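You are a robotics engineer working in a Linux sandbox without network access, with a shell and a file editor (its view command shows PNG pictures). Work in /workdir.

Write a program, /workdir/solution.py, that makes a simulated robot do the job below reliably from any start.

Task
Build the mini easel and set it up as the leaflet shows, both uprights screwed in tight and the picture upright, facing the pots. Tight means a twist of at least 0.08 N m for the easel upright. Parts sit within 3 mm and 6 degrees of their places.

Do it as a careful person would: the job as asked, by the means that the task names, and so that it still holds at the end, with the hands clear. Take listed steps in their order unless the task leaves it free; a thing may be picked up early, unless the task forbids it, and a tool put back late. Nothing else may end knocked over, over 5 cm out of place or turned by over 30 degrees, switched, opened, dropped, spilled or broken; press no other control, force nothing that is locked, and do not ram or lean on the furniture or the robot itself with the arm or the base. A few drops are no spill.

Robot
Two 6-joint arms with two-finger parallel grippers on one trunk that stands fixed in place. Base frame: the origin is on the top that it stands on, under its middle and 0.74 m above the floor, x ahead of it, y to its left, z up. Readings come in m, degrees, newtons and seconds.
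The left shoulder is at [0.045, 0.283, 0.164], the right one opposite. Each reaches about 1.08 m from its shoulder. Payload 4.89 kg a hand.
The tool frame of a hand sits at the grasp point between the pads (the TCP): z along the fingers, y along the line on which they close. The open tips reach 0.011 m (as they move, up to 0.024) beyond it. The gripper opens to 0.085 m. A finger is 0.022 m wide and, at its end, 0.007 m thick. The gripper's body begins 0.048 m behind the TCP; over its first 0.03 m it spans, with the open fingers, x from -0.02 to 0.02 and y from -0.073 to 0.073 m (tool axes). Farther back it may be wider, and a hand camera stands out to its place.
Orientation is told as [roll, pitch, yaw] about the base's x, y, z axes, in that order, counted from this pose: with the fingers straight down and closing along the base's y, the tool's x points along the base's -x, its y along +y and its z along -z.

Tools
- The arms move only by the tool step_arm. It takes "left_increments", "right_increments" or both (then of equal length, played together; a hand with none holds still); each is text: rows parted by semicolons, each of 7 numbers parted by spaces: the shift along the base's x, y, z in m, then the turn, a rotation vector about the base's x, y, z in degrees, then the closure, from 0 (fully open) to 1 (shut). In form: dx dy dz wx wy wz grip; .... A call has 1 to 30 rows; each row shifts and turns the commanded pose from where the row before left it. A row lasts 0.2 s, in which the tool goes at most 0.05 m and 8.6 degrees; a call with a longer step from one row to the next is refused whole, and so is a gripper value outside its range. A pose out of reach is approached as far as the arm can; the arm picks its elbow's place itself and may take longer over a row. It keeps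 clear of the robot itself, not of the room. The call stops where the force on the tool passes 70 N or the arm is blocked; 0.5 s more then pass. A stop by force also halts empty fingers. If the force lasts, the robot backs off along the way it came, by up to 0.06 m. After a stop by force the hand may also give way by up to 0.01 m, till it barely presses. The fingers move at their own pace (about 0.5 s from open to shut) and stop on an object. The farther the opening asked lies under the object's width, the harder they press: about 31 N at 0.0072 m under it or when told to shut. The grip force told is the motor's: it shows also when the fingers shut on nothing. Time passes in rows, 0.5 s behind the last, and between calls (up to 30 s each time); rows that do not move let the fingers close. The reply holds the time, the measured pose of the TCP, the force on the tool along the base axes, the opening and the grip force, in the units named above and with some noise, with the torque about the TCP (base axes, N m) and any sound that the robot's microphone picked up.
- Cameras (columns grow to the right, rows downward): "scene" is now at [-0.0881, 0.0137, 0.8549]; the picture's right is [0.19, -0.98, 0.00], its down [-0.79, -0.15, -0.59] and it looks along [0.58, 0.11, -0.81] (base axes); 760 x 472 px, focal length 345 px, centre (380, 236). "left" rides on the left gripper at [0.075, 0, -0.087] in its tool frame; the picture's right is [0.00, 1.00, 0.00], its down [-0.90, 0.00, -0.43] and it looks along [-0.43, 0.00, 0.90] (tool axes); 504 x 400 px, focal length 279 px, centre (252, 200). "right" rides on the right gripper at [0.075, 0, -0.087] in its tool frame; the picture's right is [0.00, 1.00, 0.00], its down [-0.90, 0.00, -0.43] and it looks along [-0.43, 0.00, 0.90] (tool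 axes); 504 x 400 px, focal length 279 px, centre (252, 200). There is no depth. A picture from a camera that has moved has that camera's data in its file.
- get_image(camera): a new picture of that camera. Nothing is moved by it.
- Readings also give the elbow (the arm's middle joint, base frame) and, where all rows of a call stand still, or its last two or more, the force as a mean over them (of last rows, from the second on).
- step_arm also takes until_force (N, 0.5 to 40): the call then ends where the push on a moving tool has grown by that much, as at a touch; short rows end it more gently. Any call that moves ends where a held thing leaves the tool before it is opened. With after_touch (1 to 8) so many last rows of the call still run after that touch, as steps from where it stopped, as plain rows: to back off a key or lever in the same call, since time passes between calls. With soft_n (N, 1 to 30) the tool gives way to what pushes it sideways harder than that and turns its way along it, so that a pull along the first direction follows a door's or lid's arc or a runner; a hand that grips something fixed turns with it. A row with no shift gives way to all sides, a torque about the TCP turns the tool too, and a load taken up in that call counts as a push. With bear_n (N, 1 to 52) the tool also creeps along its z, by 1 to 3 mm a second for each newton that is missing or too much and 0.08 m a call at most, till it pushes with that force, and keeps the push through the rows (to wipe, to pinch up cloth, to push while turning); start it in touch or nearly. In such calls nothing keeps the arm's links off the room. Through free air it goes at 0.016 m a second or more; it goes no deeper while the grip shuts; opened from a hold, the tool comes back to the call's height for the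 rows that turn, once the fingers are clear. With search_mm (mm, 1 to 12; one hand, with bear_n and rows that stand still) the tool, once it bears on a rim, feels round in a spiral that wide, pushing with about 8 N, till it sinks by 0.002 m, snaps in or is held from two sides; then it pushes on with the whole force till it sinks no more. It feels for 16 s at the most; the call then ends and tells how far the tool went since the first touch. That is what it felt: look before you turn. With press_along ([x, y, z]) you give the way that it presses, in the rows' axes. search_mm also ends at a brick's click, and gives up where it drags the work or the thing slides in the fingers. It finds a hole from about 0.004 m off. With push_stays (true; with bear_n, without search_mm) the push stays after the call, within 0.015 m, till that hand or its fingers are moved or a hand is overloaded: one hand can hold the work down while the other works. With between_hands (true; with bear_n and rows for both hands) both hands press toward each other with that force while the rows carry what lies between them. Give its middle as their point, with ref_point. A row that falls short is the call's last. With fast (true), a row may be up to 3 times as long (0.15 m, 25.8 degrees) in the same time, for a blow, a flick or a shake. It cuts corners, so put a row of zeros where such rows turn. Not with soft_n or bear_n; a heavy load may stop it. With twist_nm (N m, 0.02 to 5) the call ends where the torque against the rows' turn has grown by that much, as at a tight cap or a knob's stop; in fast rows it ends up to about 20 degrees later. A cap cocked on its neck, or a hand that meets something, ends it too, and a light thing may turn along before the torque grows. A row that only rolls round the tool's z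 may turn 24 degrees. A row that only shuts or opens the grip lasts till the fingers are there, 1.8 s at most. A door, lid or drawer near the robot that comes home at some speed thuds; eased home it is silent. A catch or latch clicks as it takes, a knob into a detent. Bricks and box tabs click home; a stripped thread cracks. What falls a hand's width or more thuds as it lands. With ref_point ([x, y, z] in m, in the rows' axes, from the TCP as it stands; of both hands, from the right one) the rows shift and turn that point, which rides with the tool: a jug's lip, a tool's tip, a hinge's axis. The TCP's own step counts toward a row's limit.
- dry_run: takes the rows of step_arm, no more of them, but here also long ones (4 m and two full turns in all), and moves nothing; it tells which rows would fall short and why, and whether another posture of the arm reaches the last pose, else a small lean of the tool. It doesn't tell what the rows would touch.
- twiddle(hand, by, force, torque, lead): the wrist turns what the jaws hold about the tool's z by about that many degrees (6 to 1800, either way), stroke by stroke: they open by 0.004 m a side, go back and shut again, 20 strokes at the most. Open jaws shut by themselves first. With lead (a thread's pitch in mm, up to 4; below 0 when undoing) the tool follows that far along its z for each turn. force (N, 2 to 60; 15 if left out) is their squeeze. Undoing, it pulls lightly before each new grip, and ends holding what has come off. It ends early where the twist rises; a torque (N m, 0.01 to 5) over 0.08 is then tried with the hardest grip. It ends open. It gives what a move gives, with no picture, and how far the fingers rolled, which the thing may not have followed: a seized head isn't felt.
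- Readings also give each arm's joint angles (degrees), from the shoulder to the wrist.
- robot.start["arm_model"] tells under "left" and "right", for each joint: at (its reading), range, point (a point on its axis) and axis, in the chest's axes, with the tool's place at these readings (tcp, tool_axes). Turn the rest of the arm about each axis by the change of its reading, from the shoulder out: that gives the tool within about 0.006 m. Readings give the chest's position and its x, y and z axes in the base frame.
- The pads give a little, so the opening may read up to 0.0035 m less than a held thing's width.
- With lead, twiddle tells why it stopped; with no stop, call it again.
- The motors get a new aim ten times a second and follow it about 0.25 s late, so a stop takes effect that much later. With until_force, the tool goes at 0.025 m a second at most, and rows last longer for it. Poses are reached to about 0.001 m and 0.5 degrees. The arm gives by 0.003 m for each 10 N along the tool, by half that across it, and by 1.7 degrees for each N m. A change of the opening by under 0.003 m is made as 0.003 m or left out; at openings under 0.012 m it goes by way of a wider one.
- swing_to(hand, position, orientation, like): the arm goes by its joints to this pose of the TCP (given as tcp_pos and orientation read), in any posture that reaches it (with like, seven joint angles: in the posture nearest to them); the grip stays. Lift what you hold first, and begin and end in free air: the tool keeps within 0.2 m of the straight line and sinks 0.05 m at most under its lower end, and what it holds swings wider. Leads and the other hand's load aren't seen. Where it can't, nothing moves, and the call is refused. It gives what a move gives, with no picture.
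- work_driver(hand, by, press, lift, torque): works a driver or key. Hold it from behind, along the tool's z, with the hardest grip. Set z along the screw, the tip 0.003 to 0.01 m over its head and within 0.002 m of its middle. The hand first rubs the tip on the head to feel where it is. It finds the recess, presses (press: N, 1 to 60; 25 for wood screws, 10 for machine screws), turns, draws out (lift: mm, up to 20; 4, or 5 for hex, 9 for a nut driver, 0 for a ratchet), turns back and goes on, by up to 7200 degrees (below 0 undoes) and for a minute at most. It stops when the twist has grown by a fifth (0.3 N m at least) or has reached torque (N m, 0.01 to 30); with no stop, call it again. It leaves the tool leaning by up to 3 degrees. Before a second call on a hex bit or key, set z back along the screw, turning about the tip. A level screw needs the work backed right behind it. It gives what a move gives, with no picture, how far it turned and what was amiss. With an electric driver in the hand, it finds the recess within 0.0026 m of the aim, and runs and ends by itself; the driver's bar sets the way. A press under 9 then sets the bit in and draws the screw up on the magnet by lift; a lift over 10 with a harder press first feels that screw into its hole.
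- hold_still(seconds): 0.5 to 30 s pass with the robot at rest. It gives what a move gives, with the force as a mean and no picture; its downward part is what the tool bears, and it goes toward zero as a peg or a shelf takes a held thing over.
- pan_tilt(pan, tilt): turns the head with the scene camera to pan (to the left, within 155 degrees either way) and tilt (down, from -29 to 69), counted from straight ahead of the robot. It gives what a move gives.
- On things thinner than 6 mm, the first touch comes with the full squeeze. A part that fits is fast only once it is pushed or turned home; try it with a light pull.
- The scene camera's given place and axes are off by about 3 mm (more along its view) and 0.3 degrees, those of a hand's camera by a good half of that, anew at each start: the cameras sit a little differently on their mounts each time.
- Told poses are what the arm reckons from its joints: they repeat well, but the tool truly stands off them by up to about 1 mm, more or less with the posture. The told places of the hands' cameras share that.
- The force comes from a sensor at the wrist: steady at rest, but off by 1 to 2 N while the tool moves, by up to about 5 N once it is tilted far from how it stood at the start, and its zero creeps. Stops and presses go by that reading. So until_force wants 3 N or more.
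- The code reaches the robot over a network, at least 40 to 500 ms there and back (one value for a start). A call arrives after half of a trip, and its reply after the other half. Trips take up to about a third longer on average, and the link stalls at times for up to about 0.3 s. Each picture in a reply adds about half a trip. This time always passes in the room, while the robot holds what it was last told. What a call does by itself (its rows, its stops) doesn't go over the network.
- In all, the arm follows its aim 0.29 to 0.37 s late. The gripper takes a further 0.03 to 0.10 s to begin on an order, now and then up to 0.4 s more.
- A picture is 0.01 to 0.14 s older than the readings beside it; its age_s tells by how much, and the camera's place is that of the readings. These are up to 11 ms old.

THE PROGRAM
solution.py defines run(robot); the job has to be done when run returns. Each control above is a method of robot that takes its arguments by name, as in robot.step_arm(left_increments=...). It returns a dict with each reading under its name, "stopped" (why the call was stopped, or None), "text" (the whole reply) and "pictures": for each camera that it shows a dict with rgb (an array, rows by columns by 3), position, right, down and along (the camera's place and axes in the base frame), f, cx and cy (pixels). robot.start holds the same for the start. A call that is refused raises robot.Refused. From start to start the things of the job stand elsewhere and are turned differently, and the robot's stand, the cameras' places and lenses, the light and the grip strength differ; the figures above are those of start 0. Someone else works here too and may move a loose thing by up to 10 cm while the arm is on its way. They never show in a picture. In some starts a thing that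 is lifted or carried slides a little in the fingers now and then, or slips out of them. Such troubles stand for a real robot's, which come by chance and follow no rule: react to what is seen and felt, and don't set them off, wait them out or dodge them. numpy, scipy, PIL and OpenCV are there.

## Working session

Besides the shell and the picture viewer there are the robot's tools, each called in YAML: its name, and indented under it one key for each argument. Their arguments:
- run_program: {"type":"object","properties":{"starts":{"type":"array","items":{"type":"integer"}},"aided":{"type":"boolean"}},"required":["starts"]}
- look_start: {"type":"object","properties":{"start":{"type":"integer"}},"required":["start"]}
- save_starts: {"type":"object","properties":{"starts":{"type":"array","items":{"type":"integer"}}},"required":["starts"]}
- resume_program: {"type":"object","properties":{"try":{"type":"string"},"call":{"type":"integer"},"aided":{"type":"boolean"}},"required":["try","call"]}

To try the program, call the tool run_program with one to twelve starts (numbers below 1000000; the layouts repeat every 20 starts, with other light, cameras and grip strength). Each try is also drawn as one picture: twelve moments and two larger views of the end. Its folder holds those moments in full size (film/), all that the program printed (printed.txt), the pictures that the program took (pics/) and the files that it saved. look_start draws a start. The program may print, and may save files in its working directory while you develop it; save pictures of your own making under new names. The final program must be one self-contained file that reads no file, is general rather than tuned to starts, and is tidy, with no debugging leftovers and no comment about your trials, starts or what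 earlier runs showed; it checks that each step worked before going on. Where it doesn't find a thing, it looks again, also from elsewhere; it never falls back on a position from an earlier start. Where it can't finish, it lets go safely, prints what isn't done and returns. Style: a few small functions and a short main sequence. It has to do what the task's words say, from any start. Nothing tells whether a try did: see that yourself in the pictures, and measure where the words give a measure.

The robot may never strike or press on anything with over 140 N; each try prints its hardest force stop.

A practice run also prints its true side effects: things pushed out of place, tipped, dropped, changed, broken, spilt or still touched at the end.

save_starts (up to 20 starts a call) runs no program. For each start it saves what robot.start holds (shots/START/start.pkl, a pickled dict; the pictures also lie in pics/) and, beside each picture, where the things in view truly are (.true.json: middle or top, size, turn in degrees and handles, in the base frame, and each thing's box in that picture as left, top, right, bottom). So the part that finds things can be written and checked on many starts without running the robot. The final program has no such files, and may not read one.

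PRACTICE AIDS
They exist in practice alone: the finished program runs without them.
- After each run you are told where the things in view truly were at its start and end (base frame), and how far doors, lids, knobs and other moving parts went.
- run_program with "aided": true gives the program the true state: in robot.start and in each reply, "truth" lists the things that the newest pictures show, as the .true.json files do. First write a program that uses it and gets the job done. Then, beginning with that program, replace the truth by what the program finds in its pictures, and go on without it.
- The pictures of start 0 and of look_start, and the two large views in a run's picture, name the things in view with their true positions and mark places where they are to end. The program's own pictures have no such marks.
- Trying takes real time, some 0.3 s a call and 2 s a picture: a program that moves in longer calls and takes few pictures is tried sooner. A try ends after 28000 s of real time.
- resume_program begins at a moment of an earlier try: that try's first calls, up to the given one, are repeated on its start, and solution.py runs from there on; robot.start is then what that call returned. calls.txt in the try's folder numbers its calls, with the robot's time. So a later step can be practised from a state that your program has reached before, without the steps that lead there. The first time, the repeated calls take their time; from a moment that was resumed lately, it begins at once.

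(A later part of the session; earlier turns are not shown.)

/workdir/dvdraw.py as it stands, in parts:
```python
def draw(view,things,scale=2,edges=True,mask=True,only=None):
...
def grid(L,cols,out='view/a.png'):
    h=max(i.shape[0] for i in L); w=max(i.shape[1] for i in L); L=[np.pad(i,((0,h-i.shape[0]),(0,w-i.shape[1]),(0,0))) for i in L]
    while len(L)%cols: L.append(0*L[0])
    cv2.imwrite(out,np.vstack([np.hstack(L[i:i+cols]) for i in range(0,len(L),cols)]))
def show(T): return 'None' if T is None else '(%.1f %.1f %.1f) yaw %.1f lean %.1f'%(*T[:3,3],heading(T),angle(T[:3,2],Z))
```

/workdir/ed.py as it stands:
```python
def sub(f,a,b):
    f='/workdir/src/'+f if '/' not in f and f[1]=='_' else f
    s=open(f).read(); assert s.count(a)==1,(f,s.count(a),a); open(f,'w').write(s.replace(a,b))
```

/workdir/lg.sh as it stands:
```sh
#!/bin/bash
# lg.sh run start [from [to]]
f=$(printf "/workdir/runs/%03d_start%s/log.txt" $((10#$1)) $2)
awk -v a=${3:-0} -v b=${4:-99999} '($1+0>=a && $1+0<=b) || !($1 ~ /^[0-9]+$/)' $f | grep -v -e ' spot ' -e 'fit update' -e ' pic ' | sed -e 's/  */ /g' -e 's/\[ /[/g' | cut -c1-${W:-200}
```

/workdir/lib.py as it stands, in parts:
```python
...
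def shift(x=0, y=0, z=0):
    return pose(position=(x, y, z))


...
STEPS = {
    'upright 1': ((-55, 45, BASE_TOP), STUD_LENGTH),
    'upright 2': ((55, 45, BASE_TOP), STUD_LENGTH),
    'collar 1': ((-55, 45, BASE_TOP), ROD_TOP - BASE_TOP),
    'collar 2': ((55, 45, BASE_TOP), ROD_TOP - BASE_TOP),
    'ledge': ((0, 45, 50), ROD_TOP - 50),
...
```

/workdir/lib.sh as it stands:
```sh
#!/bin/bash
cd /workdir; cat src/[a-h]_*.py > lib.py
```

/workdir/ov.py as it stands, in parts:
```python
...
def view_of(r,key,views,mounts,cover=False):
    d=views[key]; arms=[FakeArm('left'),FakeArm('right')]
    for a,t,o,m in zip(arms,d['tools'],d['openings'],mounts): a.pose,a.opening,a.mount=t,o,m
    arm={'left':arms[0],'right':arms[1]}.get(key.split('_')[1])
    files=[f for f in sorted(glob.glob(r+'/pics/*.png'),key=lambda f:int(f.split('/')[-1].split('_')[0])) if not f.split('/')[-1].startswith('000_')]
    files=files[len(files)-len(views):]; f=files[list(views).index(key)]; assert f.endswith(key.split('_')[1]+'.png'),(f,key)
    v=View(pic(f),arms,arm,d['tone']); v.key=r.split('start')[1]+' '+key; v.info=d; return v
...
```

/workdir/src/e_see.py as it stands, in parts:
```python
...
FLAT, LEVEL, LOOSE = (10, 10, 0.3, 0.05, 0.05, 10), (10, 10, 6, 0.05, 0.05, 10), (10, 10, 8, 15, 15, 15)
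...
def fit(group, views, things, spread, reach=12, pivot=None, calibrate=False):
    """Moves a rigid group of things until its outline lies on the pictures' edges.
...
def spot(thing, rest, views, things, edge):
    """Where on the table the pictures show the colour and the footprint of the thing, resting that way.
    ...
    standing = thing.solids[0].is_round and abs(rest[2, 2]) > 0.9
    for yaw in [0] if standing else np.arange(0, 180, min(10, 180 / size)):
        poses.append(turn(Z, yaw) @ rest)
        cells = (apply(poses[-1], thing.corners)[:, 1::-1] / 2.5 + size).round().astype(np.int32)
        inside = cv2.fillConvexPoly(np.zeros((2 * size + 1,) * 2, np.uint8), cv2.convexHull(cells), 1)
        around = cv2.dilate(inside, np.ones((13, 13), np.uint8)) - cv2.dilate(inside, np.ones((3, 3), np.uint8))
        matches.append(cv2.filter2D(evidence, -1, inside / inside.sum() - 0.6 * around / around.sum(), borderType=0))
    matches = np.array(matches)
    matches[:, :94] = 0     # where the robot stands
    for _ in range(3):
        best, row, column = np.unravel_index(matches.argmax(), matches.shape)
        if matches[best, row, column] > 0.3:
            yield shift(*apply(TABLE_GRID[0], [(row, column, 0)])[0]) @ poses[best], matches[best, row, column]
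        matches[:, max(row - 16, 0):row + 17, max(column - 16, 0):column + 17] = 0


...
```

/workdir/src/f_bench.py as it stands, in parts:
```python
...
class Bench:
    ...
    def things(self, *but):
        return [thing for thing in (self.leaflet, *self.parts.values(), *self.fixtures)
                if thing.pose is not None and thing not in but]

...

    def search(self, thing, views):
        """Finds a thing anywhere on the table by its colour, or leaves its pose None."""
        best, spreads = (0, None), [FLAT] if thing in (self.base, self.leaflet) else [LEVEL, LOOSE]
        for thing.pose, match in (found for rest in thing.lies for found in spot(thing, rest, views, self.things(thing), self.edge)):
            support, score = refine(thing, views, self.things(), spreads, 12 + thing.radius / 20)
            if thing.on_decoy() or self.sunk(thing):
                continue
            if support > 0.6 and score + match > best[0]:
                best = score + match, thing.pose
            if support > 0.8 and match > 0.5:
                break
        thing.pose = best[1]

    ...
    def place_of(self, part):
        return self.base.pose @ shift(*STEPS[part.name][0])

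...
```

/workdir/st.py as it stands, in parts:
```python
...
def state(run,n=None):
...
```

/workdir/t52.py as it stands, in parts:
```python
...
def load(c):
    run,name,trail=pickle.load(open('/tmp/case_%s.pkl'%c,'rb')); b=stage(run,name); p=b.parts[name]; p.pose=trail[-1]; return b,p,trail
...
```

```bash
cd /workdir; cat src/a_geo.py
```

```text
"""Builds the mini easel of the leaflet with two arms.

Lengths are in mm, angles in degrees, and a pose is a 4 x 4 matrix in the robot's base frame.
Every part has a shape model. It is found by its colour, measured by fitting the model's
outline to the pictures, and moved along paths that are checked against all other models.
"""
from contextlib import suppress
from copy import copy
from functools import cached_property, lru_cache
from itertools import chain, islice, product

import cv2
import numpy as np
from scipy.spatial import ConvexHull
from scipy.spatial.distance import cdist
from scipy.spatial.transform import Rotation

X, Y, Z = np.eye(3)
SAME = np.eye(4)
inv, norm = np.linalg.inv, np.linalg.norm


class Trouble(Exception):
    """A step did not go as planned."""


class NoRoom(Trouble):
    """An arm has no room for what it should do."""


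class Slipped(Trouble):
    """A thing has left the fingers."""


class BadHold(Trouble):
    """A thing sits in the fingers so that it has to be taken anew."""


# ---------------------------------------------------------------- poses

def unit(v):
    return v / np.maximum(norm(v, axis=-1, keepdims=True), 1e-9)


def pose(rotation=np.eye(3), position=(0, 0, 0)):
    out = np.eye(4)
    out[:3, :3], out[:3, 3] = rotation, position
    return out


def shift(x=0, y=0, z=0):
    return pose(position=(x, y, z))


def turn(axis, degrees):
    return pose(Rotation.from_rotvec(axis * degrees, degrees=True).as_matrix())


def axes(z, x, position=(0, 0, 0)):
    """The pose with this z axis and an x axis as near to x as can be."""
    z = unit(np.array(z, float))
    x = unit(x - np.dot(x, z) * z)
    return pose(np.column_stack([x, np.cross(z, x), z]), position)


def nudge(step):
    """The pose of a shift (first three numbers) and a rotation vector (last three)."""
    return pose(Rotation.from_rotvec(step[3:], degrees=True).as_matrix(), step[:3])


def stepped(frame, step):
    """The frame after a shift and a turn about its origin, both along the base's axes."""
    return pose(nudge(step)[:3, :3] @ frame[:3, :3], frame[:3, 3] + step[:3])


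def as_step(frame):
    return np.r_[frame[:3, 3], Rotation.from_matrix(frame[:3, :3]).as_rotvec(degrees=True)]


def between(start, end):
    """The shift and the turn from one pose to another, along the base's axes."""
    return as_step(pose(end[:3, :3] @ start[:3, :3].T, end[:3, 3] - start[:3, 3]))


def apply(frame, points):
    return np.asarray(points, float) @ np.swapaxes(frame[..., :3, :3], -1, -2) + frame[..., None, :3, 3]


def angle(a, b):
    return np.degrees(np.arccos(np.clip((unit(a) * unit(b)).sum(-1), -1, 1)))


def heading(frame):
    return np.degrees(np.arctan2(frame[1, 0], frame[0, 0]))


DOWN = pose(np.diag([-1.0, 1.0, -1.0]))


# ---------------------------------------------------------------- shapes

class Solid:
    """A convex piece of a thing, given by its corners."""

    def __init__(self, corners, colour=None, is_round=False, frame=SAME):
        corners = np.array(corners, float)
        low, high = corners.min(0), corners.max(0)
        self.corners, self.colour, self.is_round = apply(frame, corners), colour, is_round
        self.planes = np.unique(ConvexHull(self.corners).equations.round(5), axis=0)
        self.frame, self.half = frame @ shift(*(low + high) / 2), (high - low) / 2

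    def distance(self, frame, points):
        """Signed distance of points from the box or cylinder that encloses this piece."""
        local = np.abs(apply(inv(frame @ self.frame), points))
        x, y, z = (local[..., i] - self.half[i] for i in range(3))
        if self.is_round:
            x = np.hypot(local[..., 0], local[..., 1]) - self.half[0]
            y = np.minimum(x, 0)
        outside = np.sqrt(np.maximum(x, 0) ** 2 + np.maximum(y, 0) ** 2 + np.maximum(z, 0) ** 2)
        return outside + np.minimum(np.maximum(np.maximum(x, y), z), 0)

    def hides(self, frame, eye, points):
        """Which of the points lie behind this piece, seen from the eye."""
        eye, points = apply(inv(frame), [eye])[0], apply(inv(frame), points)
        start = self.planes[:, :3] @ eye + self.planes[:, 3] + 0.3
        rate = (points - eye) @ self.planes[:, :3].T
        cross = -start / np.where(np.abs(rate) < 1e-9, 1e-9, rate)
        enter = np.where(rate < -1e-9, cross, 0).max(1)
        leave = np.where(rate >= -1e-9, cross, 1).min(1)
        return np.maximum(enter, 0) < np.minimum(leave, 1)

    def skin(self, gap=13):
        """Points on the enclosing box or cylinder."""
        grid = [np.linspace(-1, 1, int(np.ceil(2 * h / gap)) + 1) for h in self.half]
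        points = np.array(list(product(*grid)))
        points = points[np.abs(points).max(1) == 1]
        if self.is_round:
            points[:, :2] = unit(points[:, :2]) * np.abs(points[:, :2]).max(1, keepdims=True)
        return apply(self.frame, points * self.half)


def block(xs, ys, zs, colour=None, frame=SAME):
    return Solid(list(product(xs, ys, zs)), colour, frame=frame)


def circle(radius, count=40):
    angles = np.arange(count) * 2 * np.pi / count
    return radius * np.column_stack([np.cos(angles), np.sin(angles), np.zeros(count)])


def lathed(profile, colour=None, frame=SAME):
    """A round piece from its (radius, height) pairs."""
    return Solid(np.vstack([circle(r) + z * Z for r, z in profile]), colour, True, frame)


class Thing:
    """A rigid thing and its pose, which is None until it is found.

    holes: the rims of its holes, as (x, y, z, radius, facing); mark: a grey or blue spot that tells its ends apart;
    rests and levels: the ways in which it may lie and the heights over the table, the usual ones first;
    twins: the turns that leave it as it is; grasps: tool poses in its frame with the widths there, the best first.
    """

    def __init__(self, name, solids, holes=(), mark=None, rests=(SAME,), levels=(5, 26), twins=(SAME,), grasps=()):
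        self.name, self.solids, self.holes, self.mark = name, solids, holes, mark
        self.twins, self.grasps, self.pose = np.array(twins), grasps, None
        self.decoys = []    # the places where it seemed to be, but could not be taken
        self.shoved = []    # the places that it was pushed toward
        self.corners = np.vstack([solid.corners for solid in solids])
        self.middle = (self.corners.min(0) + self.corners.max(0)) / 2
        self.rests = [shift(*-apply(rest, [self.middle])[0, :2], -apply(rest, self.corners)[:, 2].min()) @ rest for rest in rests]
        self.lies = [shift(z=level) @ rest for level in levels for rest in self.rests]
        self.radius = norm(self.corners - self.middle, axis=1).max()
        self.colours = {solid.colour for solid in solids}

    @cached_property
    def skin(self):
        return np.vstack([solid.skin() for solid in self.solids])

    def at(self, frame):
        """A copy of it in that pose."""
        other = copy(self)
        other.pose = frame
        return other

    def centre(self):
        return apply(self.pose, [self.middle])[0]

    def on_decoy(self):
        return any(norm(self.centre() - decoy) < 25 for decoy in self.decoys)

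    def turned(self, change):
        """Its pose after a turn about its middle."""
        return shift(*self.centre()) @ change @ shift(*-self.centre()) @ self.pose

    def levelled(self):
        """Its pose with the most nearly upright of its axes quite upright."""
        axis = self.pose[:3, np.abs(self.pose[2, :3]).argmax()]
        axis = axis * np.sign(axis[2])
        return self.turned(turn(unit(np.cross(axis, Z)), angle(axis, Z)))
```

```bash
cd /workdir; cat src/c_robot.py src/d_arm.py; cat t49.py
```

```text
# ---------------------------------------------------------------- the robot's own shape

@lru_cache(None)
def hand_solids(opening):
    """Pads, finger linkages and palm in the tool frame."""
    y, tip = opening / 2, finger_tip(opening)
    solids = []
    for side in (-1, 1):
        pad = product((-11, 11), (y, y + 7.5), (tip - 37.5, tip))
        back = [(x, y + out, tip - up) for x in (-13.5, 13.5) for out, up in ((7, 16), (2, 38), (2, 50), (31, 45), (32, 56))]
        link = [(x, out, z) for x in (-19.5, 19.5) for out, z in
                ((y + 2, tip - 41), (y + 13, tip - 40), (y + 32, tip - 54), (62 + y / 7, -60 - y / 2), (62, -93), (7, -80))]
        solids += [Solid(np.array(list(corners)) * (1, side, 1)) for corners in (pad, back, link)]
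    return solids + [block((-20, 20), (-37, 37), (-95, -56)), block((-36, 36), (-37, 37), (-95, -68))]


@lru_cache(None)
def hand_balls(opening):
    """Balls (x, y, z, radius) that fill the hand, with a margin that grows away from the tips."""
    balls = []
    for solid in hand_solids(opening):
        ends = solid.corners[ConvexHull(solid.corners).simplices]
        shares = np.array([s for s in product(range(4), repeat=3) if sum(s) == 3]) / 3
        points = np.vstack([solid.corners, (shares @ ends).reshape(-1, 3)])
        points = points[np.unique((points // 9).astype(int), axis=0, return_index=True)[1]]
        points = np.unique(np.vstack([solid.corners, points]), axis=0)
        balls += [(*point, np.clip(-point[2] / 10, 1, 5)) for point in points]
    balls += [(0, 0, z, 43) for z in range(-180, -100, 15)]
    balls += [(82, 0, z, 21) for z in (-92, -103)] + [(x, 0, -115, 16) for x in (45, 62)]
    balls += [(-43, y, z, 18) for y in (-8, 8) for z in (-92, -108)]
    return np.array(balls)


def hand_at(tool, opening):
    """A hand as an obstacle."""
    return Thing('hand', hand_solids(round(np.clip(opening, 0, 85)))).at(tool)


def arm_balls(side, tools):
    """For tool poses: the arm's ball centres, their radii, the wrist's roll and the joints' slack."""
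    x, z = tools[:, :3, 0], tools[:, :3, 2]
    foot, wrist = np.array([60, side * 420, 164]), tools[:, :3, 3] - 242 * z
    away = np.hypot(*(wrist - foot)[:, :2].T)
    pan = np.arctan2(*(wrist - foot)[:, 1::-1].T) + side * np.arcsin(134 / np.maximum(away, 134))
    ahead = np.column_stack([np.cos(pan), np.sin(pan), 0 * pan])
    inward = -side * np.cross(Z, ahead)
    knuckle = unit(side * np.cross(inward, z))
    bend = wrist - 100 * knuckle
    fore = bend - 127 * inward
    out, up = ((fore - foot) * ahead).sum(1), (fore - foot)[:, 2]
    reach = np.hypot(out, up)
    lift = np.arctan2(out, up) - np.arccos(np.clip((425 ** 2 + reach ** 2 - 392 ** 2) / (850 * reach), -1, 1))
    upper = np.sin(lift)[:, None] * ahead + np.cos(lift)[:, None] * Z
    shoulder = foot + 138 * inward
    elbow = shoulder + 425 * upper
    tubes = [(shoulder + 20 * inward, shoulder - 60 * inward, 60, 3), (shoulder, shoulder + 100 * upper, 58, 5),
             (shoulder + 125 * upper, elbow, 50, 10), (elbow + 15 * inward, elbow - 131 * inward, 60, 4),
             (elbow - 131 * inward, fore, 56, 10), (fore - 20 * inward, bend, 44, 4),
             (bend - 20 * knuckle, wrist, 44, 4), (wrist - 20 * z, wrist + 50 * z, 44, 3)]
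    centres = np.stack([a + (b - a) * t for a, b, _, count in tubes for t in np.linspace(0, 1, count)], 1)
    radii = np.concatenate([[radius + 6] * count for _, _, radius, count in tubes])
    roll = np.degrees(np.arctan2((np.cross(x, knuckle) * z).sum(1), -(knuckle * x).sum(1)))
    square = np.degrees(np.arccos(np.abs((z * inward).sum(1)).clip(0, 1)))
    slacks = (805 - reach) / 2, (reach - 170) / 2, (away - 190) / 2, square - 22, 170 - np.abs(roll), 130 - np.degrees(np.abs(pan))
    return centres, radii, roll, np.min(slacks, axis=0)


def gaps(centres, radii, things, table=True):
    """The room that each ball leaves to the things and the table, up to 40 mm."""
    room = np.minimum(centres[..., 2] - radii + (0 if table else 99), 40)
    for thing in things:
        near = norm(centres - thing.centre(), axis=-1) - radii < thing.radius + 40
        if near.any():
            distance = np.full(near.shape, np.inf)
            distance[near] = np.min([solid.distance(thing.pose, centres[near]) for solid in thing.solids], axis=0)
            room = np.minimum(room, distance - radii)
    return room


def glide(start, end, laps=0, pace=40):
    """Poses from start to end, eased at both ends; the turn about the vertical may take extra laps."""
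    change = Rotation.from_matrix(end[:3, :3] @ start[:3, :3].T)
    yaw = (np.degrees(2 * np.arctan2(*change.as_quat()[2:])) + 180) % 360 - 180 + 360 * laps
    tip = (Rotation.from_rotvec(-yaw * Z, degrees=True) * change).as_rotvec(degrees=True)
    travel = end[:3, 3] - start[:3, 3]
    rows = max(norm(travel) / pace, np.hypot(yaw, norm(tip)) / 7.5)
    count = int(np.ceil(rows + 2)) if rows > 0.3 else 1
    speed = np.minimum(np.minimum(np.arange(count) + 1, count - np.arange(count)), 3)
    share = (np.cumsum(speed) / speed.sum())[:, None]
    turns = Rotation.from_rotvec(share * yaw * Z, degrees=True) * Rotation.from_rotvec(share * tip, degrees=True)
    poses = np.tile(start, (count, 1, 1))
    poses[:, :3, :3], poses[:, :3, 3] = turns.as_matrix() @ start[:3, :3], start[:3, 3] + share * travel
    return poses


# ---------------------------------------------------------------- moving

def camera_pose(picture):
    turned = np.column_stack([picture[key] for key in ('right', 'down', 'along')])
    return pose(Rotation.from_matrix(turned).as_matrix(), 1000 * np.array(picture['position']))


class Arm:
    """One arm: its readings, the room that it has, and its moves."""

    def __init__(self, robot, name):
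        self.robot, self.name, self.side = robot, name, 1 if name == 'left' else -1
        self.held, self.hold = None, None   # the thing in the fingers and its pose in the tool frame
        self.other, self.width = None, 85
        self.mishaps = []                   # the tool poses at which something went wrong
        self.daring = 0                     # how much of its margin round things the arm gives up
        self.read(robot.start)
        self.home = shift(500, self.side * 330, 380) @ DOWN
        self.eye = inv(self.pose) @ camera_pose(robot.start['pictures'][name])
        self.mount = SAME                   # how far the camera truly sits from its told place

    def read(self, reply):
        turned = Rotation.from_euler('xyz', reply[self.name + '_orientation'], degrees=True)
        self.pose = pose(turned.as_matrix(), 1000 * np.array(reply[self.name + '_tcp_pos'])) @ DOWN
        self.opening = 1000 * reply[self.name + '_opening']
        self.force = np.array(reply[self.name + '_wrist_force'])
        if self.held and self.opening < self.grip_width - 4.5:
            self.held.pose, self.held = None, None
        if self.held:
            self.held.pose = self.pose @ self.hold

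    def call(self, control, **arguments):
        """Calls a control of the robot and reads the reply."""
        try:
            reply = getattr(self.robot, control)(**arguments)
        except self.robot.Refused as refusal:
            raise Trouble('a move was refused: %s' % refusal)
        held = self.held
        self.read(reply)
        if held and not self.held:
            raise Slipped('the %s slipped out of the fingers' % held.name)
        return reply

    def unfold(self):
        """Brings an arm that starts in an unusual posture into the usual one, by way of standing upright."""
        start = self.robot.start
        model, joints = start['arm_model'][self.name], start[self.name + '_joint angles']
        if norm(self.balls(self.pose)[0][22] - 1000 * np.array(start[self.name + '_elbow'])) < 40:
            return
        stations = np.array([joints, (joints[0], -15, 0, 40, 25, 90, joints[0]), (0, -15, 0, 40, 25, 90, 0), (0, -20, 0, 80, 60, 90, 0)])
        for joints in np.concatenate([np.linspace(*pair, 5)[1:] for pair in zip(stations, stations[1:])]):
            tool = SAME
            for point, axis, change in zip(np.array(model['point']), np.array(model['axis']), joints - model['at']):
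                tool = tool @ shift(*point) @ turn(axis, change) @ shift(*-point)
            tool = shift(*start['chest position']) @ tool @ pose(np.transpose(model['tool_axes']), model['tcp']) @ DOWN
            with suppress(Trouble):
                self.call('swing_to', hand=self.name, position=list(tool[:3, 3]), like=list(joints),
                          orientation=list(Rotation.from_matrix(tool[:3, :3]).as_euler('xyz', degrees=True)))

    def balls(self, tool):
        """The arm with its wrist and camera at this tool pose, coarsely."""
        centres, radii = arm_balls(self.side, tool[None])[:2]
        return np.vstack([centres[0], apply(tool, [(0, 0, -130), (70, 0, -100), (-40, 0, -100)])]), np.r_[radii, 45, 35, 22]

    def room(self, tools, things, opening=None, load=None, beside=None, snug=False):
        """For each tool pose, the least room left to things, the table, both arms and the joints' limits.

        load: points of a held thing in the tool frame; beside: the other arm's tool pose, if not the present one.
        The arm's links count their room threefold, and with snug so do the finger tips.
        """
        tools = np.reshape(tools, (-1, 4, 4))
        links, sizes, _, slack = arm_balls(self.side, tools)
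        hand = hand_balls(round(np.clip(self.width if opening is None else opening, 0, 85)))
        weights = np.r_[np.full(len(sizes), 3), np.where(snug & (hand[:, 2] > -10), 3, 1)]
        if load is not None:
            hand = np.vstack([hand, np.column_stack([load, np.full(len(load), 2)])])
            weights = np.r_[weights, np.ones(len(load))]
        centres, radii = np.hstack([links, apply(tools, hand[:, :3])]), np.r_[sizes, hand[:, 3]]
        beside = self.other.pose if beside is None else beside
        free = gaps(centres, radii, [*things, hand_at(beside, self.other.opening)]) * weights + self.daring
        few, (others, other_radii) = np.r_[0:len(sizes), len(sizes):len(radii):7], self.other.balls(beside)
        apart = cdist(centres[:, few].reshape(-1, 3), others).reshape(len(tools), len(few), -1) - other_radii - radii[few, None]
        ends = few[len(sizes) - 7:]
        own = norm(centres[:, ends, None] - links[:, None, :18], axis=-1) - sizes[:18] - radii[ends, None]
        return np.min([3 * slack, free.min(1), apart.min((1, 2)), own.min((1, 2)) - 25], axis=0)

    def doubts(self, tools):
        """For each tool pose, how often something went wrong in a like one."""
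        return sum((norm(tools[:, :2, 3] - mishap[:2, 3], axis=1) < 30) & (norm(tools[:, :3, :3] - mishap[:3, :3], axis=(1, 2)) < 0.6)
                   for mishap in self.mishaps)

    def leg(self, start, end, pace=40):
        """The poses from start to end that keep the wrist's roll within its range, or None."""
        for poses in sorted((glide(start, end, laps, pace) for laps in (0, -1, 1)), key=len):
            roll = arm_balls(self.side, np.concatenate([start[None], poses]))[2]
            if np.abs(np.diff(roll)).max() < 40:
                return poses

    def ways(self, start, goal):
        """Chains of poses from start to goal: straight, over the things, by a place in between, or by a side step."""
        def over(first, last, height, *midway):
            lifted = [shift(z=max(0, height - frame[2, 3])) @ frame for frame in (first, last)]
            return [first, lifted[0], *midway, lifted[1], last]

        heights = np.arange(min(start[2, 3], goal[2, 3]) + 45, 520, 45)
        yield [start, goal]
        for height in heights:
            yield over(start, goal, height)
        for height, (x, y), like in product(heights[::2], [(620, 150), (480, 330)], (start, goal)):
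            yield over(start, goal, height, shift(x, self.side * y, height) @ turn(Z, heading(like @ turn(Z, 90)) - 90) @ turn(X, 180))
        for *step, height in np.random.default_rng(0).uniform(-1, 1, (80, 7)) * (160, 160, 80, 30, 30, 30, 250):
            yield [start, *over(stepped(start, step), goal, 250 + height)]
            yield [*over(start, stepped(goal, step), 250 + height), goal]

    def route(self, goal, things):
        """The first way to the goal with ample room, else the roomiest free one, else None."""
        things = [thing for thing in things if thing is not self.held]
        load = apply(self.hold, self.held.skin) if self.held else None
        ends, best = np.array([self.pose, goal]), (-np.inf, None)
        end_room = self.room(ends, things, load=load)

        def spare(first, last):
            """How much room a leg lacks: 25 mm are wanted, but less near the ends of the route."""
            poses = self.leg(first, last, 15)
            if poses is None:
                return -np.inf
            room = self.room(poses, things, load=load)
            wanted = (end_room - 3 + 0.15 * norm(poses[:, None, :3, 3] - ends[:, :3, 3], axis=-1)).min(1)
            return (room - np.minimum(25, wanted)).min() if room.min() >= min(3, end_room[0] - 1) else -np.inf

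        for rank, way in enumerate(self.ways(*ends)):
            pairs, worth = [(a, b) for a, b in zip(way, way[1:]) if not np.allclose(a, b)] or [ends], -rank / 20
            if worth <= best[0]:
                break
            for pair in pairs:
                worth = min(worth, spare(*pair) - rank / 20) if worth > best[0] else -np.inf
            if worth > best[0]:
                best = worth, np.concatenate([self.leg(*pair) for pair in pairs])
        return best[1]

    def play(self, poses, **guards):
        """Sends the poses as rows, and tells why the arm stopped early, if it did."""
        grip = np.clip(1 - self.width / 85, 0, 1)
        for first in range(0, len(poses), 30):
            path = [self.pose, *poses[first:first + 30]]
            rows = [np.r_[between(a, b) * ([0.001] * 3 + [1] * 3), grip] for a, b in zip(path, path[1:])]
            text = '; '.join(' '.join('%.6f' % value for value in row) for row in rows)
            stopped = self.call('step_arm', **{self.name + '_increments': text}, **guards)['stopped']
            if stopped:
                return stopped

    def line(self, goal, pace=40, **guards):
        return self.play(glide(self.pose, goal, pace=pace), **guards)

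    def settle(self, goal):
        """Comes down on a near pose in slow moves, for the arm ignores very small corrections. Tells whether it got there."""
        if self.pose[2, 3] < goal[2, 3] + 6:
            self.line(shift(z=7) @ goal, 10)
        return not (self.line(shift(z=3) @ goal, 3, until_force=8) or self.line(goal, 2))

    def travel(self, goal, things):
        """Goes to the goal round the things, and tells whether there was a way."""
        poses = self.route(goal, things)
        if poses is None:
            return False
        stopped = self.play(poses)
        miss = between(self.pose, goal)
        if stopped or norm(miss[:3]) > 8 or norm(miss[3:]) > 4:
            raise Trouble('the %s arm did not get there (%s)' % (self.name, stopped))
        return True

    def fingers(self, width):
        self.width = width
        self.play([self.pose])

    def take(self, thing, width):
        """Shuts the fingers, and tells whether they hold something of that width."""
        self.fingers(0)
        if width - min(4.5, width * 0.7) < self.opening < width + 3:
            self.held, self.hold, self.grip_width = thing, inv(self.pose) @ thing.pose, width
        return self.held is thing

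    def release(self, spare=14):
        self.held = None
        self.fingers(self.opening + spare)

    def sight(self, tool, points, things):
        """The share of the points that the camera would show from this tool pose, clear of the fingers."""
        camera = tool @ self.eye
        x, y, depth = apply(inv(camera), points).T
        seen = (np.abs(x) < 0.85 * depth) & (y > -0.68 * depth) & (y < 0.13 * depth)
        for thing in things:
            frame = tool @ self.hold if thing is self.held else thing.pose
            for solid in thing.solids:
                seen &= ~solid.hides(frame, camera[:3, 3], points)
        return seen.mean()


def viewpoint(target, distance, yaw=0, tilt=0):
    """The tool pose that shows the target well, from that distance."""
    return shift(*target) @ turn(Z, yaw) @ turn(Y, tilt) @ DOWN @ shift(0.2 * distance - 75, 0, 87 - distance)
"""redo a measure offline: t49.py run.start:call:name ..."""
from t45 import *
for a in sys.argv[1:]:
    run,n,name=a.split(':'); n=int(n); b,p,V=measured(run,n,name); ev=pickle.load(open(rundir(run)+'/events.pkl','rb'))[0]
    p.pose=[e for e in ev if e['n']==n and e['name']==name][0]['before']; b.look=lambda *a:V
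    print(a,show(p.pose),'->',end=' '); print('%.2f'%b.measure(p),show(p.pose))
```

```bash
cd /workdir; cat src/x_debug.py t45.py; cat t40.py; W=160 ./lg.sh 031 309 | grep -n -i "ledge" | head -60
```

```text
# ================================================================ development wrapper
import pickle, sys, time, traceback
_log = open('log.txt', 'w'); _events = []; _state = {'n': 0, 't': 0, 'truth': [], 'bench': None}
np.set_printoptions(precision=1, suppress=True, linewidth=200)
def _say(*a): _log.write('%3d %6.1f ' % (_state['n'], _state['t']) + ' '.join(map(str, a)) + '\n'); _log.flush()
def _show(T): return 'None' if T is None else '(%.1f %.1f %.1f) y%.1f l%.1f' % (*T[:3, 3], heading(T), angle(T[:3, 2], Z))
class _Robot:
    def __init__(s, r): s.r, s.start, s.Refused = r, r.start, r.Refused
    def __getattr__(s, name):
        def call(**k):
            _state['n'] += 1
            try: rep = getattr(s.r, name)(**k)
            except s.Refused as e: _say('REFUSED', name, e); raise
            _state['t'] = rep.get('time', _state['t'])
            if name == 'get_image': _state['truth'] = rep.get('truth') or []; _say('pic', k['camera']); return rep
            a = k.get('hand') or ('left' if 'left_increments' in k else 'right' if 'right_increments' in k else None)
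            extra = [l for l in rep['text'].split('\n') if not l.startswith(('time', 'left_', 'right_', 'chest', 'head pan', 'left joints', 'right joints'))]
            f = sys._getframe(1); chain = []
            while f and len(chain) < 7: chain.append(f.f_code.co_name); f = f.f_back
            who = '<'.join(c for c in chain if c not in ('call', 'play', 'persist', 'run', '_run', 'install', 'go', 'wrapped', 'travel', 'reach'))[:34]
            extra = [l for l in extra if not l.startswith('stopped in row')] + (['STOP ' + rep['stopped'][:60]] if rep.get('stopped') else [])
            for h in ([a] if a else ['left', 'right']):
                _say(name[:4], h[0], who, len(k.get(h + '_increments', '').split(';')), {q: v for q, v in k.items() if 'incr' not in q and q != 'hand'} or '',
                     1000 * np.array(rep[h + '_tcp_pos']), np.array(rep[h + '_orientation']), 'F', np.array(rep[h + '_wrist_force']), 'op %.1f' % (1000 * rep[h + '_opening']), ' | '.join(extra).replace('; the commanded pose is now the measured one', '')[:200])
            return rep
        return call
def _snapshot():
    b = _state['bench']
    return {t.name + ('' if t.name != 'board' else str(i)): t.pose for i, t in enumerate(b.things())}
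_fit = fit
def fit(group, views, things, spread, reach=12, pivot=None, calibrate=False):
    before = group[0].pose
    r = _fit(group, views, things, spread, reach, pivot, calibrate)
    t = group[0]; key = {'canvas': 'posy'}.get(t.name, t.name.split()[0])
    near = [1000 * np.array(u['centre']) for u in _state['truth'] if key in u['name'] and 'board' not in u['name']]
    err = min((t.centre() - c for c in near), key=norm) if near else ''
    who = sys._getframe(1).f_code.co_name
    if who != 'refine': _say('  fit', who, t.name, [v.key for v in views], '%.2f %.2f' % r, _show(t.pose), 'moved', between(before, t.pose), 'err', err, as_step(views[0].arm.mount) if calibrate else '')
    _events.append(dict(n=_state['n'], who=who, name=t.name, views=[v.key for v in views], before=before, after=t.pose, r=r, poses=_snapshot(), mounts=[a.mount for a in _state['bench'].arms], spread=spread, reach=reach, pivot=pivot))
    return r
_refine = refine
def refine(thing, views, things, spreads, reach):
    r = _refine(thing, views, things, spreads, reach); key = {'canvas': 'posy'}.get(thing.name, thing.name.split()[0])
    near = [1000 * np.array(u['centre']) for u in _state['truth'] if key in u['name'] and 'board' not in u['name']]
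    _say('  refine', thing.name, [v.key for v in views], '%.2f %.2f' % r, _show(thing.pose), 'mark %.2f' % right_way_round(thing, views), 'err', min((thing.centre() - c for c in near), key=norm) if near else '')
    _events.append(dict(n=_state['n'], who='refined', name=thing.name, views=[v.key for v in views], after=thing.pose, r=r, poses=_snapshot(), mounts=[a.mount for a in _state['bench'].arms]))
    return r
_spot = spot
def spot(thing, rest, *a):
    for r in _spot(thing, rest, *a): _say('  spot', thing.name, '%.2f' % r[1], _show(r[0])); yield r
_picture = Bench.picture; _views = {}
def _pic(self, arm=None):
    _state['bench'] = self
    v = _picture(self, arm); v.key = '%03d_%s' % (_state['n'], arm.name if arm else 'scene')
    _views[v.key] = dict(tools=[a.pose for a in self.arms], openings=[a.opening for a in self.arms], tone=v.tone, held=[a.held and a.held.name for a in self.arms], poses=_snapshot())
    return v
Bench.picture = _pic
_init = Trouble.__init__
def _trouble(self, *a): _say('TROUBLE', *a); _init(self, *a)
Trouble.__init__ = _trouble
_run = run
def run(robot):
    t0 = time.process_time()
    try: _run(_Robot(robot))
    except Exception: traceback.print_exc(file=_log); _log.flush(); print('CRASH', traceback.format_exc()[-300:])
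    pickle.dump((_events, _views), open('events.pkl', 'wb'))
    print('calls', _state['n'], 'time', _state['t'], 'cpu %.0f' % (time.process_time() - t0))
"""the state at a measure that ended at call n: t45.py run.start n name"""
from st import *

def measured(run,n,name):
    b,r,views,e=state(run,n); p=b.parts[name]; ev=pickle.load(open(r+'/events.pkl','rb'))[0]
    es=[e for e in ev if e['n']<=n and e['who']=='refined' and e['name']==name]; es=[e for e in es if e['n']==es[-1]['n']]
    e=max(es,key=lambda e:e['r'][1]); p.pose=e['after']; b.seated=[b.parts[k] for k in list(STEPS)[:list(STEPS).index(name)]]
    return b,p,[view_of(r,k,views,e['mounts']) for k in e['views']]
if __name__=='__main__':
    run,n,name=sys.argv[1],int(sys.argv[2]),sys.argv[3]
    b,p,V=measured(run,n,name); print('local',show(inv(b.base.pose)@p.pose))
    grid([draw(v,b.things(),1,True,True,[p]) for v in V],3)
    explain(b,p)
"""replays the first survey of logged runs and lists what is missed or misplaced"""
from st import *
import time
def one(r):
    run='%d.%s'%(int(r[5:8]),r.split('start')[1]); ev,views=pickle.load(open(r+'/events.pkl','rb')); keys=list(views)
    if [k.split('_')[1] for k in keys[:4]]!=['scene','left','right','scene']: return run+' skipped'
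    V=[view_of(r,k,views,[SAME,SAME]) for k in keys[:4]]; n=int(run.split('.')[1])
    b=Bench(mock.Mock(n%20)); b.edge=table_edge(V[0]); b.fixtures=make_room(b.edge); t0=time.process_time()
    b.update(V[:1],[b.leaflet,b.base,b.parts['canvas']]); b.update(V[1:],b.loose()); out=[]
    T=layout(n)
    for p in b.parts.values():
        key={'canvas':'posy'}.get(p.name,p.name.split()[0]); true=[1000*np.array(t['centre']) for t in T if key in t['name'] and 'board' not in t['name']]
        if p.pose is None: out.append(p.name+' missed')
        elif true and min(norm(p.centre()-c) for c in true)>12 and (len(true)>1 or key not in('upright','collar')): out.append('%s off %s'%(p.name,min((p.centre()-c for c in true),key=norm).round()))
    if b.leaflet.pose is None: out.append('leaflet missed')
    return '%s %.0fs %s'%(run,time.process_time()-t0,'; '.join(out))
if __name__=='__main__':
    from multiprocessing import Pool
    R=sorted(set(sum([glob.glob('runs/'+a) for a in sys.argv[1:]],[])))
    with Pool(2) as P:
        L=P.map(one,R,1)
    ok=[l for l in L if len(l.split())==2]
    print(len(ok),'ok; mean cpu',np.mean([float(l.split()[1][:-1]) for l in ok])); print('\n'.join(l for l in L if l not in ok))
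6: 6 5.5 refine ledge ['004_left', '005_right', '006_scene'] 0.79 1.61 (516.1 -292.0 18.2) y176.6 l0.0 mark 0.50 err [0.7 -1. -1.3]
7: 6 5.5 refine ledge ['004_left', '005_right', '006_scene'] 0.45 0.80 (473.3 -289.3 17.2) y176.5 l0.0 mark 0.50 err [-42.1 1.7 -2.3]
8: 6 5.5 refine ledge ['004_left', '005_right', '006_scene'] 0.50 0.84 (558.2 -275.9 18.7) y-2.7 l5.5 mark 0.50 err [43.2 -2.4 -0.6]
9: 6 5.5 refine ledge ['004_left', '005_right', '006_scene'] 0.87 1.63 (516.6 -292.7 42.9) y-3.0 l167.6 mark 0.50 err [0.5 1.3 -5.3]
652:224 711.8 refine ledge ['220_right', '222_right', '224_right'] 1.00 1.99 (515.4 -292.7 19.1) y176.5 l0.0 mark 0.50 err [-0. -1.8 -0.4]
653:224 711.8 refine ledge ['220_right', '222_right', '224_right'] 1.00 1.99 (515.4 -292.7 19.1) y176.5 l0.0 mark 0.50 err [-0. -1.8 -0.4]
654:224 711.8 refine ledge ['220_right', '222_right', '224_right'] 1.00 1.99 (515.4 -292.7 19.1) y176.5 l0.0 mark 0.50 err [-0. -1.8 -0.4]
655:224 711.8 refine ledge ['220_right', '222_right', '224_right'] 1.00 1.99 (515.4 -292.7 19.1) y176.5 l0.0 mark 0.50 err [-0. -1.8 -0.4]
656:224 711.8 refine ledge ['220_right', '222_right', '224_right'] 0.45 0.72 (558.6 -295.4 18.9) y176.5 l0.0 mark 0.50 err [43.2 -4.5 -0.6]
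657:224 711.8 refine ledge ['220_right', '222_right', '224_right'] 0.45 0.72 (558.6 -295.4 18.9) y176.5 l0.0 mark 0.50 err [43.1 -4.5 -0.6]
658:224 711.8 refine ledge ['220_right', '222_right', '224_right'] 0.46 0.73 (472.1 -290.1 19.0) y176.5 l0.0 mark 0.50 err [-43.4 0.8 -0.5]
659:224 711.8 refine ledge ['220_right', '222_right', '224_right'] 0.46 0.74 (472.0 -290.1 18.9) y176.5 l0.0 mark 0.50 err [-43.4 0.8 -0.6]
660:224 711.8 refine ledge ['220_right', '222_right', '224_right'] 0.81 1.71 (515.4 -292.7 41.3) y-3.4 l180.0 mark 0.50 err [-0. -1.7 -9.2]
661:224 711.8 refine ledge ['220_right', '222_right', '224_right'] 0.81 1.72 (515.4 -292.7 41.2) y-3.4 l180.0 mark 0.50 err [-0. -1.7 -9.3]
662:224 711.8 refine ledge ['220_right', '222_right', '224_right'] 0.39 0.65 (559.3 -276.5 43.9) y176.6 l180.0 mark 0.50 err [42.8 -3.5 -6.6]
663:224 711.8 refine ledge ['220_right', '222_right', '224_right'] 0.39 0.65 (559.4 -276.5 43.5) y176.7 l180.0 mark 0.50 err [42.9 -3.5 -7. ]
664:224 711.8 refine ledge ['220_right', '222_right', '224_right'] 0.42 0.69 (474.0 -271.5 43.3) y176.5 l180.0 mark 0.50 err [-42.5 1.6 -7.2]
665:224 711.8 refine ledge ['220_right', '222_right', '224_right'] 0.45 0.72 (475.3 -270.3 44.9) y176.7 l176.5 mark 0.50 err [-41.1 1.8 -5. ]
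666:224 711.8 refine ledge ['220_right', '222_right', '224_right'] 0.52 0.95 (515.5 -289.2 58.3) y176.7 l86.0 mark 0.50 err [0.4 8.9 15.4]
667:224 711.8 refine ledge ['220_right', '222_right', '224_right'] 0.51 0.93 (515.4 -289.2 58.3) y176.7 l86.0 mark 0.50 err [0.4 8.9 15.4]
668:224 711.8 refine ledge ['220_right', '222_right', '224_right'] 0.24 0.70 (557.4 -259.3 55.3) y-3.5 l90.0 mark 0.50 err [40.4 7.2 11.3]
669:224 711.8 refine ledge ['220_right', '222_right', '224_right'] 0.24 0.70 (558.5 -259.4 55.2) y-3.5 l90.0 mark 0.50 err [41.6 7.1 11.2]
670:224 711.8 refine ledge ['220_right', '222_right', '224_right'] 0.18 0.57 (477.0 -258.7 53.5) y-12.0 l90.0 mark 0.50 err [-42.2 8.1 9.5]
671:224 711.8 refine ledge ['220_right', '222_right', '224_right'] 0.20 0.65 (476.8 -259.5 52.7) y-11.3 l90.0 mark 0.50 err [-42.3 7.3 8.7]
672:224 711.8 refine ledge ['220_right', '222_right', '224_right'] 0.52 0.94 (515.5 -291.9 31.0) y-3.6 l83.6 mark 0.50 err [0.4 4.5 6.7]
673:224 711.8 refine ledge ['220_right', '222_right', '224_right'] 0.51 0.92 (515.5 -291.9 31.0) y-3.5 l83.6 mark 0.50 err [0.4 4.5 6.6]
674:224 711.8 refine ledge ['220_right', '222_right', '224_right'] 0.43 0.76 (556.1 -262.4 35.6) y176.5 l99.0 mark 0.50 err [39.1 3. 7.1]
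675:224 711.8 refine ledge ['220_right', '222_right', '224_right'] 0.34 0.84 (554.3 -295.3 26.2) y-3.4 l90.0 mark 0.50 err [39.2 2.2 0.2]
676:224 711.8 refine ledge ['220_right', '222_right', '224_right'] 0.27 0.67 (472.6 -257.3 39.8) y168.1 l88.2 mark 0.50 err [-44.2 9.4 14. ]
677:224 711.8 refine ledge ['220_right', '222_right', '224_right'] 0.26 0.66 (473.0 -258.5 39.7) y166.5 l85.1 mark 0.50 err [-43.5 8.6 14.6]
678:224 711.8 refine ledge ['220_right', '222_right', '224_right'] 1.00 1.99 (515.4 -292.8 19.1) y176.5 l0.0 mark 0.50 err [-0. -1.8 -0.4]
679:224 711.8 refine ledge ['220_right', '222_right', '224_right'] 1.00 1.99 (515.4 -292.7 19.1) y176.5 l0.0 mark 0.50 err [-0. -1.8 -0.4]
680:224 711.8 refine ledge ['220_right', '222_right', '224_right'] 0.45 0.72 (558.6 -295.5 18.8) y176.5 l0.0 mark 0.50 err [43.2 -4.5 -0.7]
681:224 711.8 refine ledge ['220_right', '222_right', '224_right'] 0.45 0.72 (558.6 -295.4 18.9) y176.5 l0.0 mark 0.50 err [43.2 -4.5 -0.6]
682:224 711.8 refine ledge ['220_right', '222_right', '224_right'] 0.46 0.74 (472.0 -290.2 18.8) y176.5 l0.0 mark 0.50 err [-43.4 0.8 -0.7]
683:224 711.8 refine ledge ['220_right', '222_right', '224_right'] 0.46 0.74 (472.0 -290.1 18.9) y176.5 l0.0 mark 0.50 err [-43.4 0.8 -0.6]
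684:224 711.8 refine ledge ['220_right', '222_right', '224_right'] 0.82 1.72 (515.4 -292.7 41.2) y-3.4 l180.0 mark 0.50 err [-0. -1.7 -9.3]
685:224 711.8 refine ledge ['220_right', '222_right', '224_right'] 0.81 1.72 (515.4 -292.7 41.2) y-3.4 l180.0 mark 0.50 err [-0. -1.7 -9.3]
686:224 711.8 refine ledge ['220_right', '222_right', '224_right'] 0.35 0.62 (559.6 -277.5 40.8) y176.5 l180.0 mark 0.50 err [43.1 -4.5 -9.7]
687:224 711.8 refine ledge ['220_right', '222_right', '224_right'] 0.43 0.68 (559.4 -278.9 41.5) y176.6 l174.8 mark 0.50 err [43. -4.4 -9.8]
688:224 711.8 refine ledge ['220_right', '222_right', '224_right'] 0.41 0.67 (473.1 -271.2 42.6) y177.1 l177.1 mark 0.50 err [-42.8 1.3 -7.6]
689:224 711.8 refine ledge ['220_right', '222_right', '224_right'] 0.42 0.67 (474.0 -270.8 43.5) y177.0 l176.9 mark 0.50 err [-42. 1.5 -6.5]
690:224 711.8 refine ledge ['220_right', '222_right', '224_right'] 0.42 0.96 (517.8 -261.0 41.6) y-3.4 l90.0 mark 0.50 err [0.9 5.5 -2.4]
691:224 711.8 refine ledge ['220_right', '222_right', '224_right'] 0.42 0.96 (517.8 -261.0 41.6) y-3.5 l90.0 mark 0.50 err [0.9 5.5 -2.4]
692:224 711.8 refine ledge ['220_right', '222_right', '224_right'] 0.17 0.59 (560.2 -269.9 42.7) y5.3 l90.0 mark 0.50 err [45.6 -3.4 -1.3]
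693:224 711.8 refine ledge ['220_right', '222_right', '224_right'] 0.18 0.61 (559.3 -270.3 45.1) y6.0 l90.0 mark 0.50 err [44.9 -3.7 1.1]
694:224 711.8 refine ledge ['220_right', '222_right', '224_right'] 0.20 0.67 (478.0 -260.4 41.6) y-14.6 l90.0 mark 0.50 err [-42. 6.6 -2.4]
695:224 711.8 refine ledge ['220_right', '222_right', '224_right'] 0.21 0.67 (477.6 -259.7 42.5) y-15.0 l90.0 mark 0.50 err [-42.4 7.4 -1.5]
696:224 711.8 refine ledge ['220_right', '222_right', '224_right'] 0.48 1.05 (514.9 -286.3 10.8) y-3.7 l90.0 mark 0.50 err [-0.1 11.1 -15.2]
697:224 711.8 refine ledge ['220_right', '222_right', '224_right'] 0.47 1.04 (514.9 -286.3 10.6) y-3.7 l90.0 mark 0.50 err [-0.1 11.1 -15.4]
698:224 711.8 refine ledge ['220_right', '222_right', '224_right'] 0.19 0.61 (560.7 -267.6 24.0) y-177.3 l90.0 mark 0.50 err [45.4 -1.1 -2. ]
699:224 711.8 refine ledge ['220_right', '222_right', '224_right'] 0.18 0.61 (560.4 -267.6 24.2) y-177.1 l90.0 mark 0.50 err [45.2 -1.1 -1.8]
700:224 711.8 refine ledge ['220_right', '222_right', '224_right'] 0.33 0.64 (472.3 -261.7 28.4) y166.8 l95.2 mark 0.50 err [-45.3 3.9 0.6]
701:224 711.8 refine ledge ['220_right', '222_right', '224_right'] 0.32 0.61 (471.5 -261.7 27.9) y166.5 l96.7 mark 0.50 err [-46.4 3.8 -0.4]
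703:226 744.3 fit find_again ledge ['226_right'] 1.00 1.48 (514.8 -292.7 19.1) y176.5 l0.0 moved [-0.6 0. 0. 0. 0. 0. ] err [-0.7 -1.7 -0.4] 
704:226 744.3 fit find_again ledge ['226_right'] 1.00 1.48 (514.8 -292.7 19.2) y176.5 l0.0 moved [-0. 0. 0. 0. 0. -0.] err [-0.7 -1.7 -0.3] 
710:232 755.7 fit measure_hold ledge ['232_right'] 0.99 1.47 (634.1 -17.4 297.1) y-87.1 l0.5 moved [-0.5 0.6 -0.2 -0.2 0.1 0.1] err [0.2 -1.8 0.6] 
711:232 755.7 fit measure_hold ledge ['232_right'] 0.99 1.47 (634.0 -17.4 297.2) y-87.0 l0.5 moved [-0.1 0. 0.1 -0. 0. 0.1] err [0.1 -1.8 0.7] 
715:233 757.6 DROPPING ledge (536.3 -17.5 278.2) y-87.1 l0.1
718:235 759.6 TROUBLE the ledge slipped out of the fingers
```

```bash
cd /workdir; cat st.py; W=150 ./lg.sh 031 309 | grep -v " refine " | grep -E "TROUBLE|pic|DROPP" | sed -n '/DROPPING ledge/,$p' | head -40; W=150 ./lg.sh 031 315 | grep -v " refine " | grep -E "TROUBLE|pic|DROPP" | sed -n '/DROPPING ledge/,$p' | head -30
```

```text
"""a Bench in the state of a logged event"""
from ov import *
import mock
def state(run,n=None):
    r=rundir(run); ev,views=pickle.load(open(r+'/events.pkl','rb'))
    e=[e for e in ev if n is None or e['n']<=n][-1]
    b=Bench(mock.Mock(int(run.split('.')[1])%20)); P=e['poses']
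    for k,t in b.parts.items(): t.pose=P.get(k)
    b.leaflet.pose=P['leaflet']; b.edge=P['bar'][1,3]; b.fixtures=make_room(b.edge)
    for t,k in zip(make_boards().values(),[k for k in P if 'board' in k]): t.pose=P[k]; b.fixtures.append(t)
    for a in b.arms: a.pose=a.home=viewpoint((480,a.side*330,0),470,0,12)
    return b,r,views,e
def why(bench,arm,part,tool,way,opening):
    steps=np.array([shift(*way*s) for s in np.linspace(0,1,int(norm(way)/30)+2)]); tools=steps@tool
    r={t.name+str(round(t.pose[1,3]))*(t.name=='board'):arm.room(tools,[t],opening,beside=shift(0,-arm.side*900,600)@DOWN,snug=True).min() for t in bench.things(part)}
    r['none']=arm.room(tools,[],opening,beside=arm.other.home,snug=True).min()-0.01
    k=sorted(r,key=r.get)[:2]; return ' '.join('%s %.0f'%(a,r[a]) for a in k)
def explain(bench,part):
    print(part.name,show(part.pose))
    for arm in bench.arms:
        for tool,width in part.grasps:
            pk=part.pose@part.twins@tool
            rp=[arm.room(np.array([shift(*LIFT*s) for s in np.linspace(0,1,4)])@t,bench.things(part),width+10,beside=arm.other.home,snug=True).min() for t in pk]
            print(arm.name,'tilt %.0f'%angle(tool[:3,2],-Z),'| pick',why(bench,arm,part,pk[np.argmax(rp)],LIFT,width+10))
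233 757.6 DROPPING ledge (536.3 -17.5 278.2) y-87.1 l0.1
235 759.6 TROUBLE the ledge slipped out of the fingers
257 827.6 TROUBLE the ledge is not where it was
279 899.2 TROUBLE the ledge is not where it was
305 996.5 TROUBLE the ledge is not where it was
326 1068.5 TROUBLE the ledge is not where it was
421 1533.2 TROUBLE the fingers missed the ledge
439 1577.4 TROUBLE the fingers missed the ledge
525 1859.7 DROPPING clamp (513.3 -17.2 285.0) y-87.7 l0.5
527 1862.7 TROUBLE the clamp slipped out of the fingers
542 1942.4 TROUBLE no grasp of the clamp has room
597 2109.4 DROPPING crest (419.9 84.9 258.7) y-58.1 l0.2
599 2111.6 TROUBLE the crest slipped out of the fingers
678 2313.2 DROPPING tub (451.6 23.6 340.2) y79.9 l0.3
680 2315.4 TROUBLE the tub slipped out of the fingers
690 2336.1 TROUBLE the tub is not where it was
776 2515.7 TROUBLE the tub is not where it was
862 2697.9 TROUBLE the tub is not where it was
948 2875.7 TROUBLE the tub is not where it was
1035 3062.8 TROUBLE the tub is not where it was
1121 3241.7 TROUBLE the tub is not where it was
1207 3428.4 TROUBLE the tub is not where it was
1294 3614.5 TROUBLE the tub is not where it was
1380 3789.3 TROUBLE the tub is not where it was
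1466 3961.1 TROUBLE the tub is not where it was
1553 4137.3 TROUBLE the tub is not where it was
1640 4331.3 TROUBLE the tub is not where it was
1727 4520.6 TROUBLE the tub is not where it was
193 666.2 DROPPING ledge (511.6 64.2 279.8) y-86.4 l0.5
195 668.5 TROUBLE the ledge slipped out of the fingers
222 750.2 TROUBLE the ledge is not where it was
248 827.8 TROUBLE the ledge is not where it was
276 923.3 TROUBLE the ledge is not where it was
423 1409.2 TROUBLE the clamp slipped out of the fingers
469 1540.1 DROPPING crest (430.7 64.7 284.5) y-85.9 l0.4
471 1542.6 TROUBLE the crest slipped out of the fingers
493 1625.3 TROUBLE no grasp of the crest has room
586 1877.7 TROUBLE no grasp of the crest has room
679 2142.7 TROUBLE no grasp of the crest has room
800 2455.4 DROPPING beaker (407.5 63.2 143.8) y-36.6 l0.2
802 2458.1 TROUBLE the beaker slipped out of the fingers
```

```bash
cd /workdir; python3 - <<'E'
from ed import sub
sub('e_see.py', "    matches[:, :94] = 0     # where the robot stands\n", "    matches[:, :94] = matches[:, 324:] = 0     # where the robot stands, and beyond the table\n")
sub('f_bench.py', '''        """Finds a thing anywhere on the table by its colour, or leaves its pose None."""
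        best, spreads = (0, None), [FLAT] if thing in (self.base, self.leaflet) else [LEVEL, LOOSE]
        for thing.pose, match in (found for rest in thing.lies for found in spot(thing, rest, views, self.things(thing), self.edge)):
''', '''        """Finds a thing anywhere on the table by its colour, or perched over its place, or leaves its pose None."""
        best, spreads = (0, None), [FLAT] if thing in (self.base, self.leaflet) else [LEVEL, LOOSE]
        spots = (found for rest in thing.lies for found in spot(thing, rest, views, self.things(thing), self.edge))
        for thing.pose, match in chain(spots, self.perches(thing)):
''')
sub('f_bench.py', '''    def search(self, thing, views):''', '''    def perches(self, thing):
        """Yields the pose of the next part, should it have come to rest on top of the uprights."""
        if self.base.pose is not None and len(self.seated) > 1 and thing.name == [*STEPS, None][len(self.seated)]:
            yield shift(z=STEPS[thing.name][1] - 3) @ self.place_of(thing), 0.5

    def search(self, thing, views):''')
E
./lib.sh
cat > t59.py <<'E'
"""redo a search offline on the last survey before call n: t59.py run.start:call:name"""
from st import *
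for a in sys.argv[1:]:
    run,n,name=a.split(':'); n=int(n); b,r,views,e=state(run,n); p=b.parts[name]
    b.seated=[b.parts[k] for k in list(STEPS)[:list(STEPS).index(name)]]
    ev=pickle.load(open(r+'/events.pkl','rb'))[0]
    e=[e for e in ev if e['n']>=n and e['who']=='refined' and e['name']==name][0]
    V=[view_of(r,k,views,e['mounts']) for k in e['views']]; p.pose=None; b.search(p,V)
    print(a,e['n'],e['views'],show(p.pose), p.pose is not None and fit([p],V,b.things(),FLAT,2))
    grid([draw(v,b.things(),1,True,True,[p] if p.pose is not None else []) for v in V],3)
E
python3 t59.py 031.315:196:ledge 031.309:236:ledge 031.309:258:ledge
```

```text
031.315:196:ledge 210 ['199_scene', '201_left', '202_scene', '205_right', '206_scene', '209_left', '210_scene'] (508.3 64.9 247.8) yaw -86.2 lean 0.0 (np.float64(0.8917748917748918), np.float64(1.3002126965196423))
031.309:236:ledge 250 ['239_scene', '241_left', '242_scene', '245_right', '246_scene', '249_left', '250_scene'] (535.4 -16.9 247.1) yaw -86.9 lean 0.0 (np.float64(0.9126466753585397), np.float64(1.343069909798124))
031.309:258:ledge 272 ['261_scene', '263_left', '264_scene', '267_right', '268_scene', '271_left', '272_scene'] (535.4 -16.6 247.3) yaw -86.9 lean 0.0 (np.float64(0.9155844155844156), np.float64(1.3416507138956761))
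```

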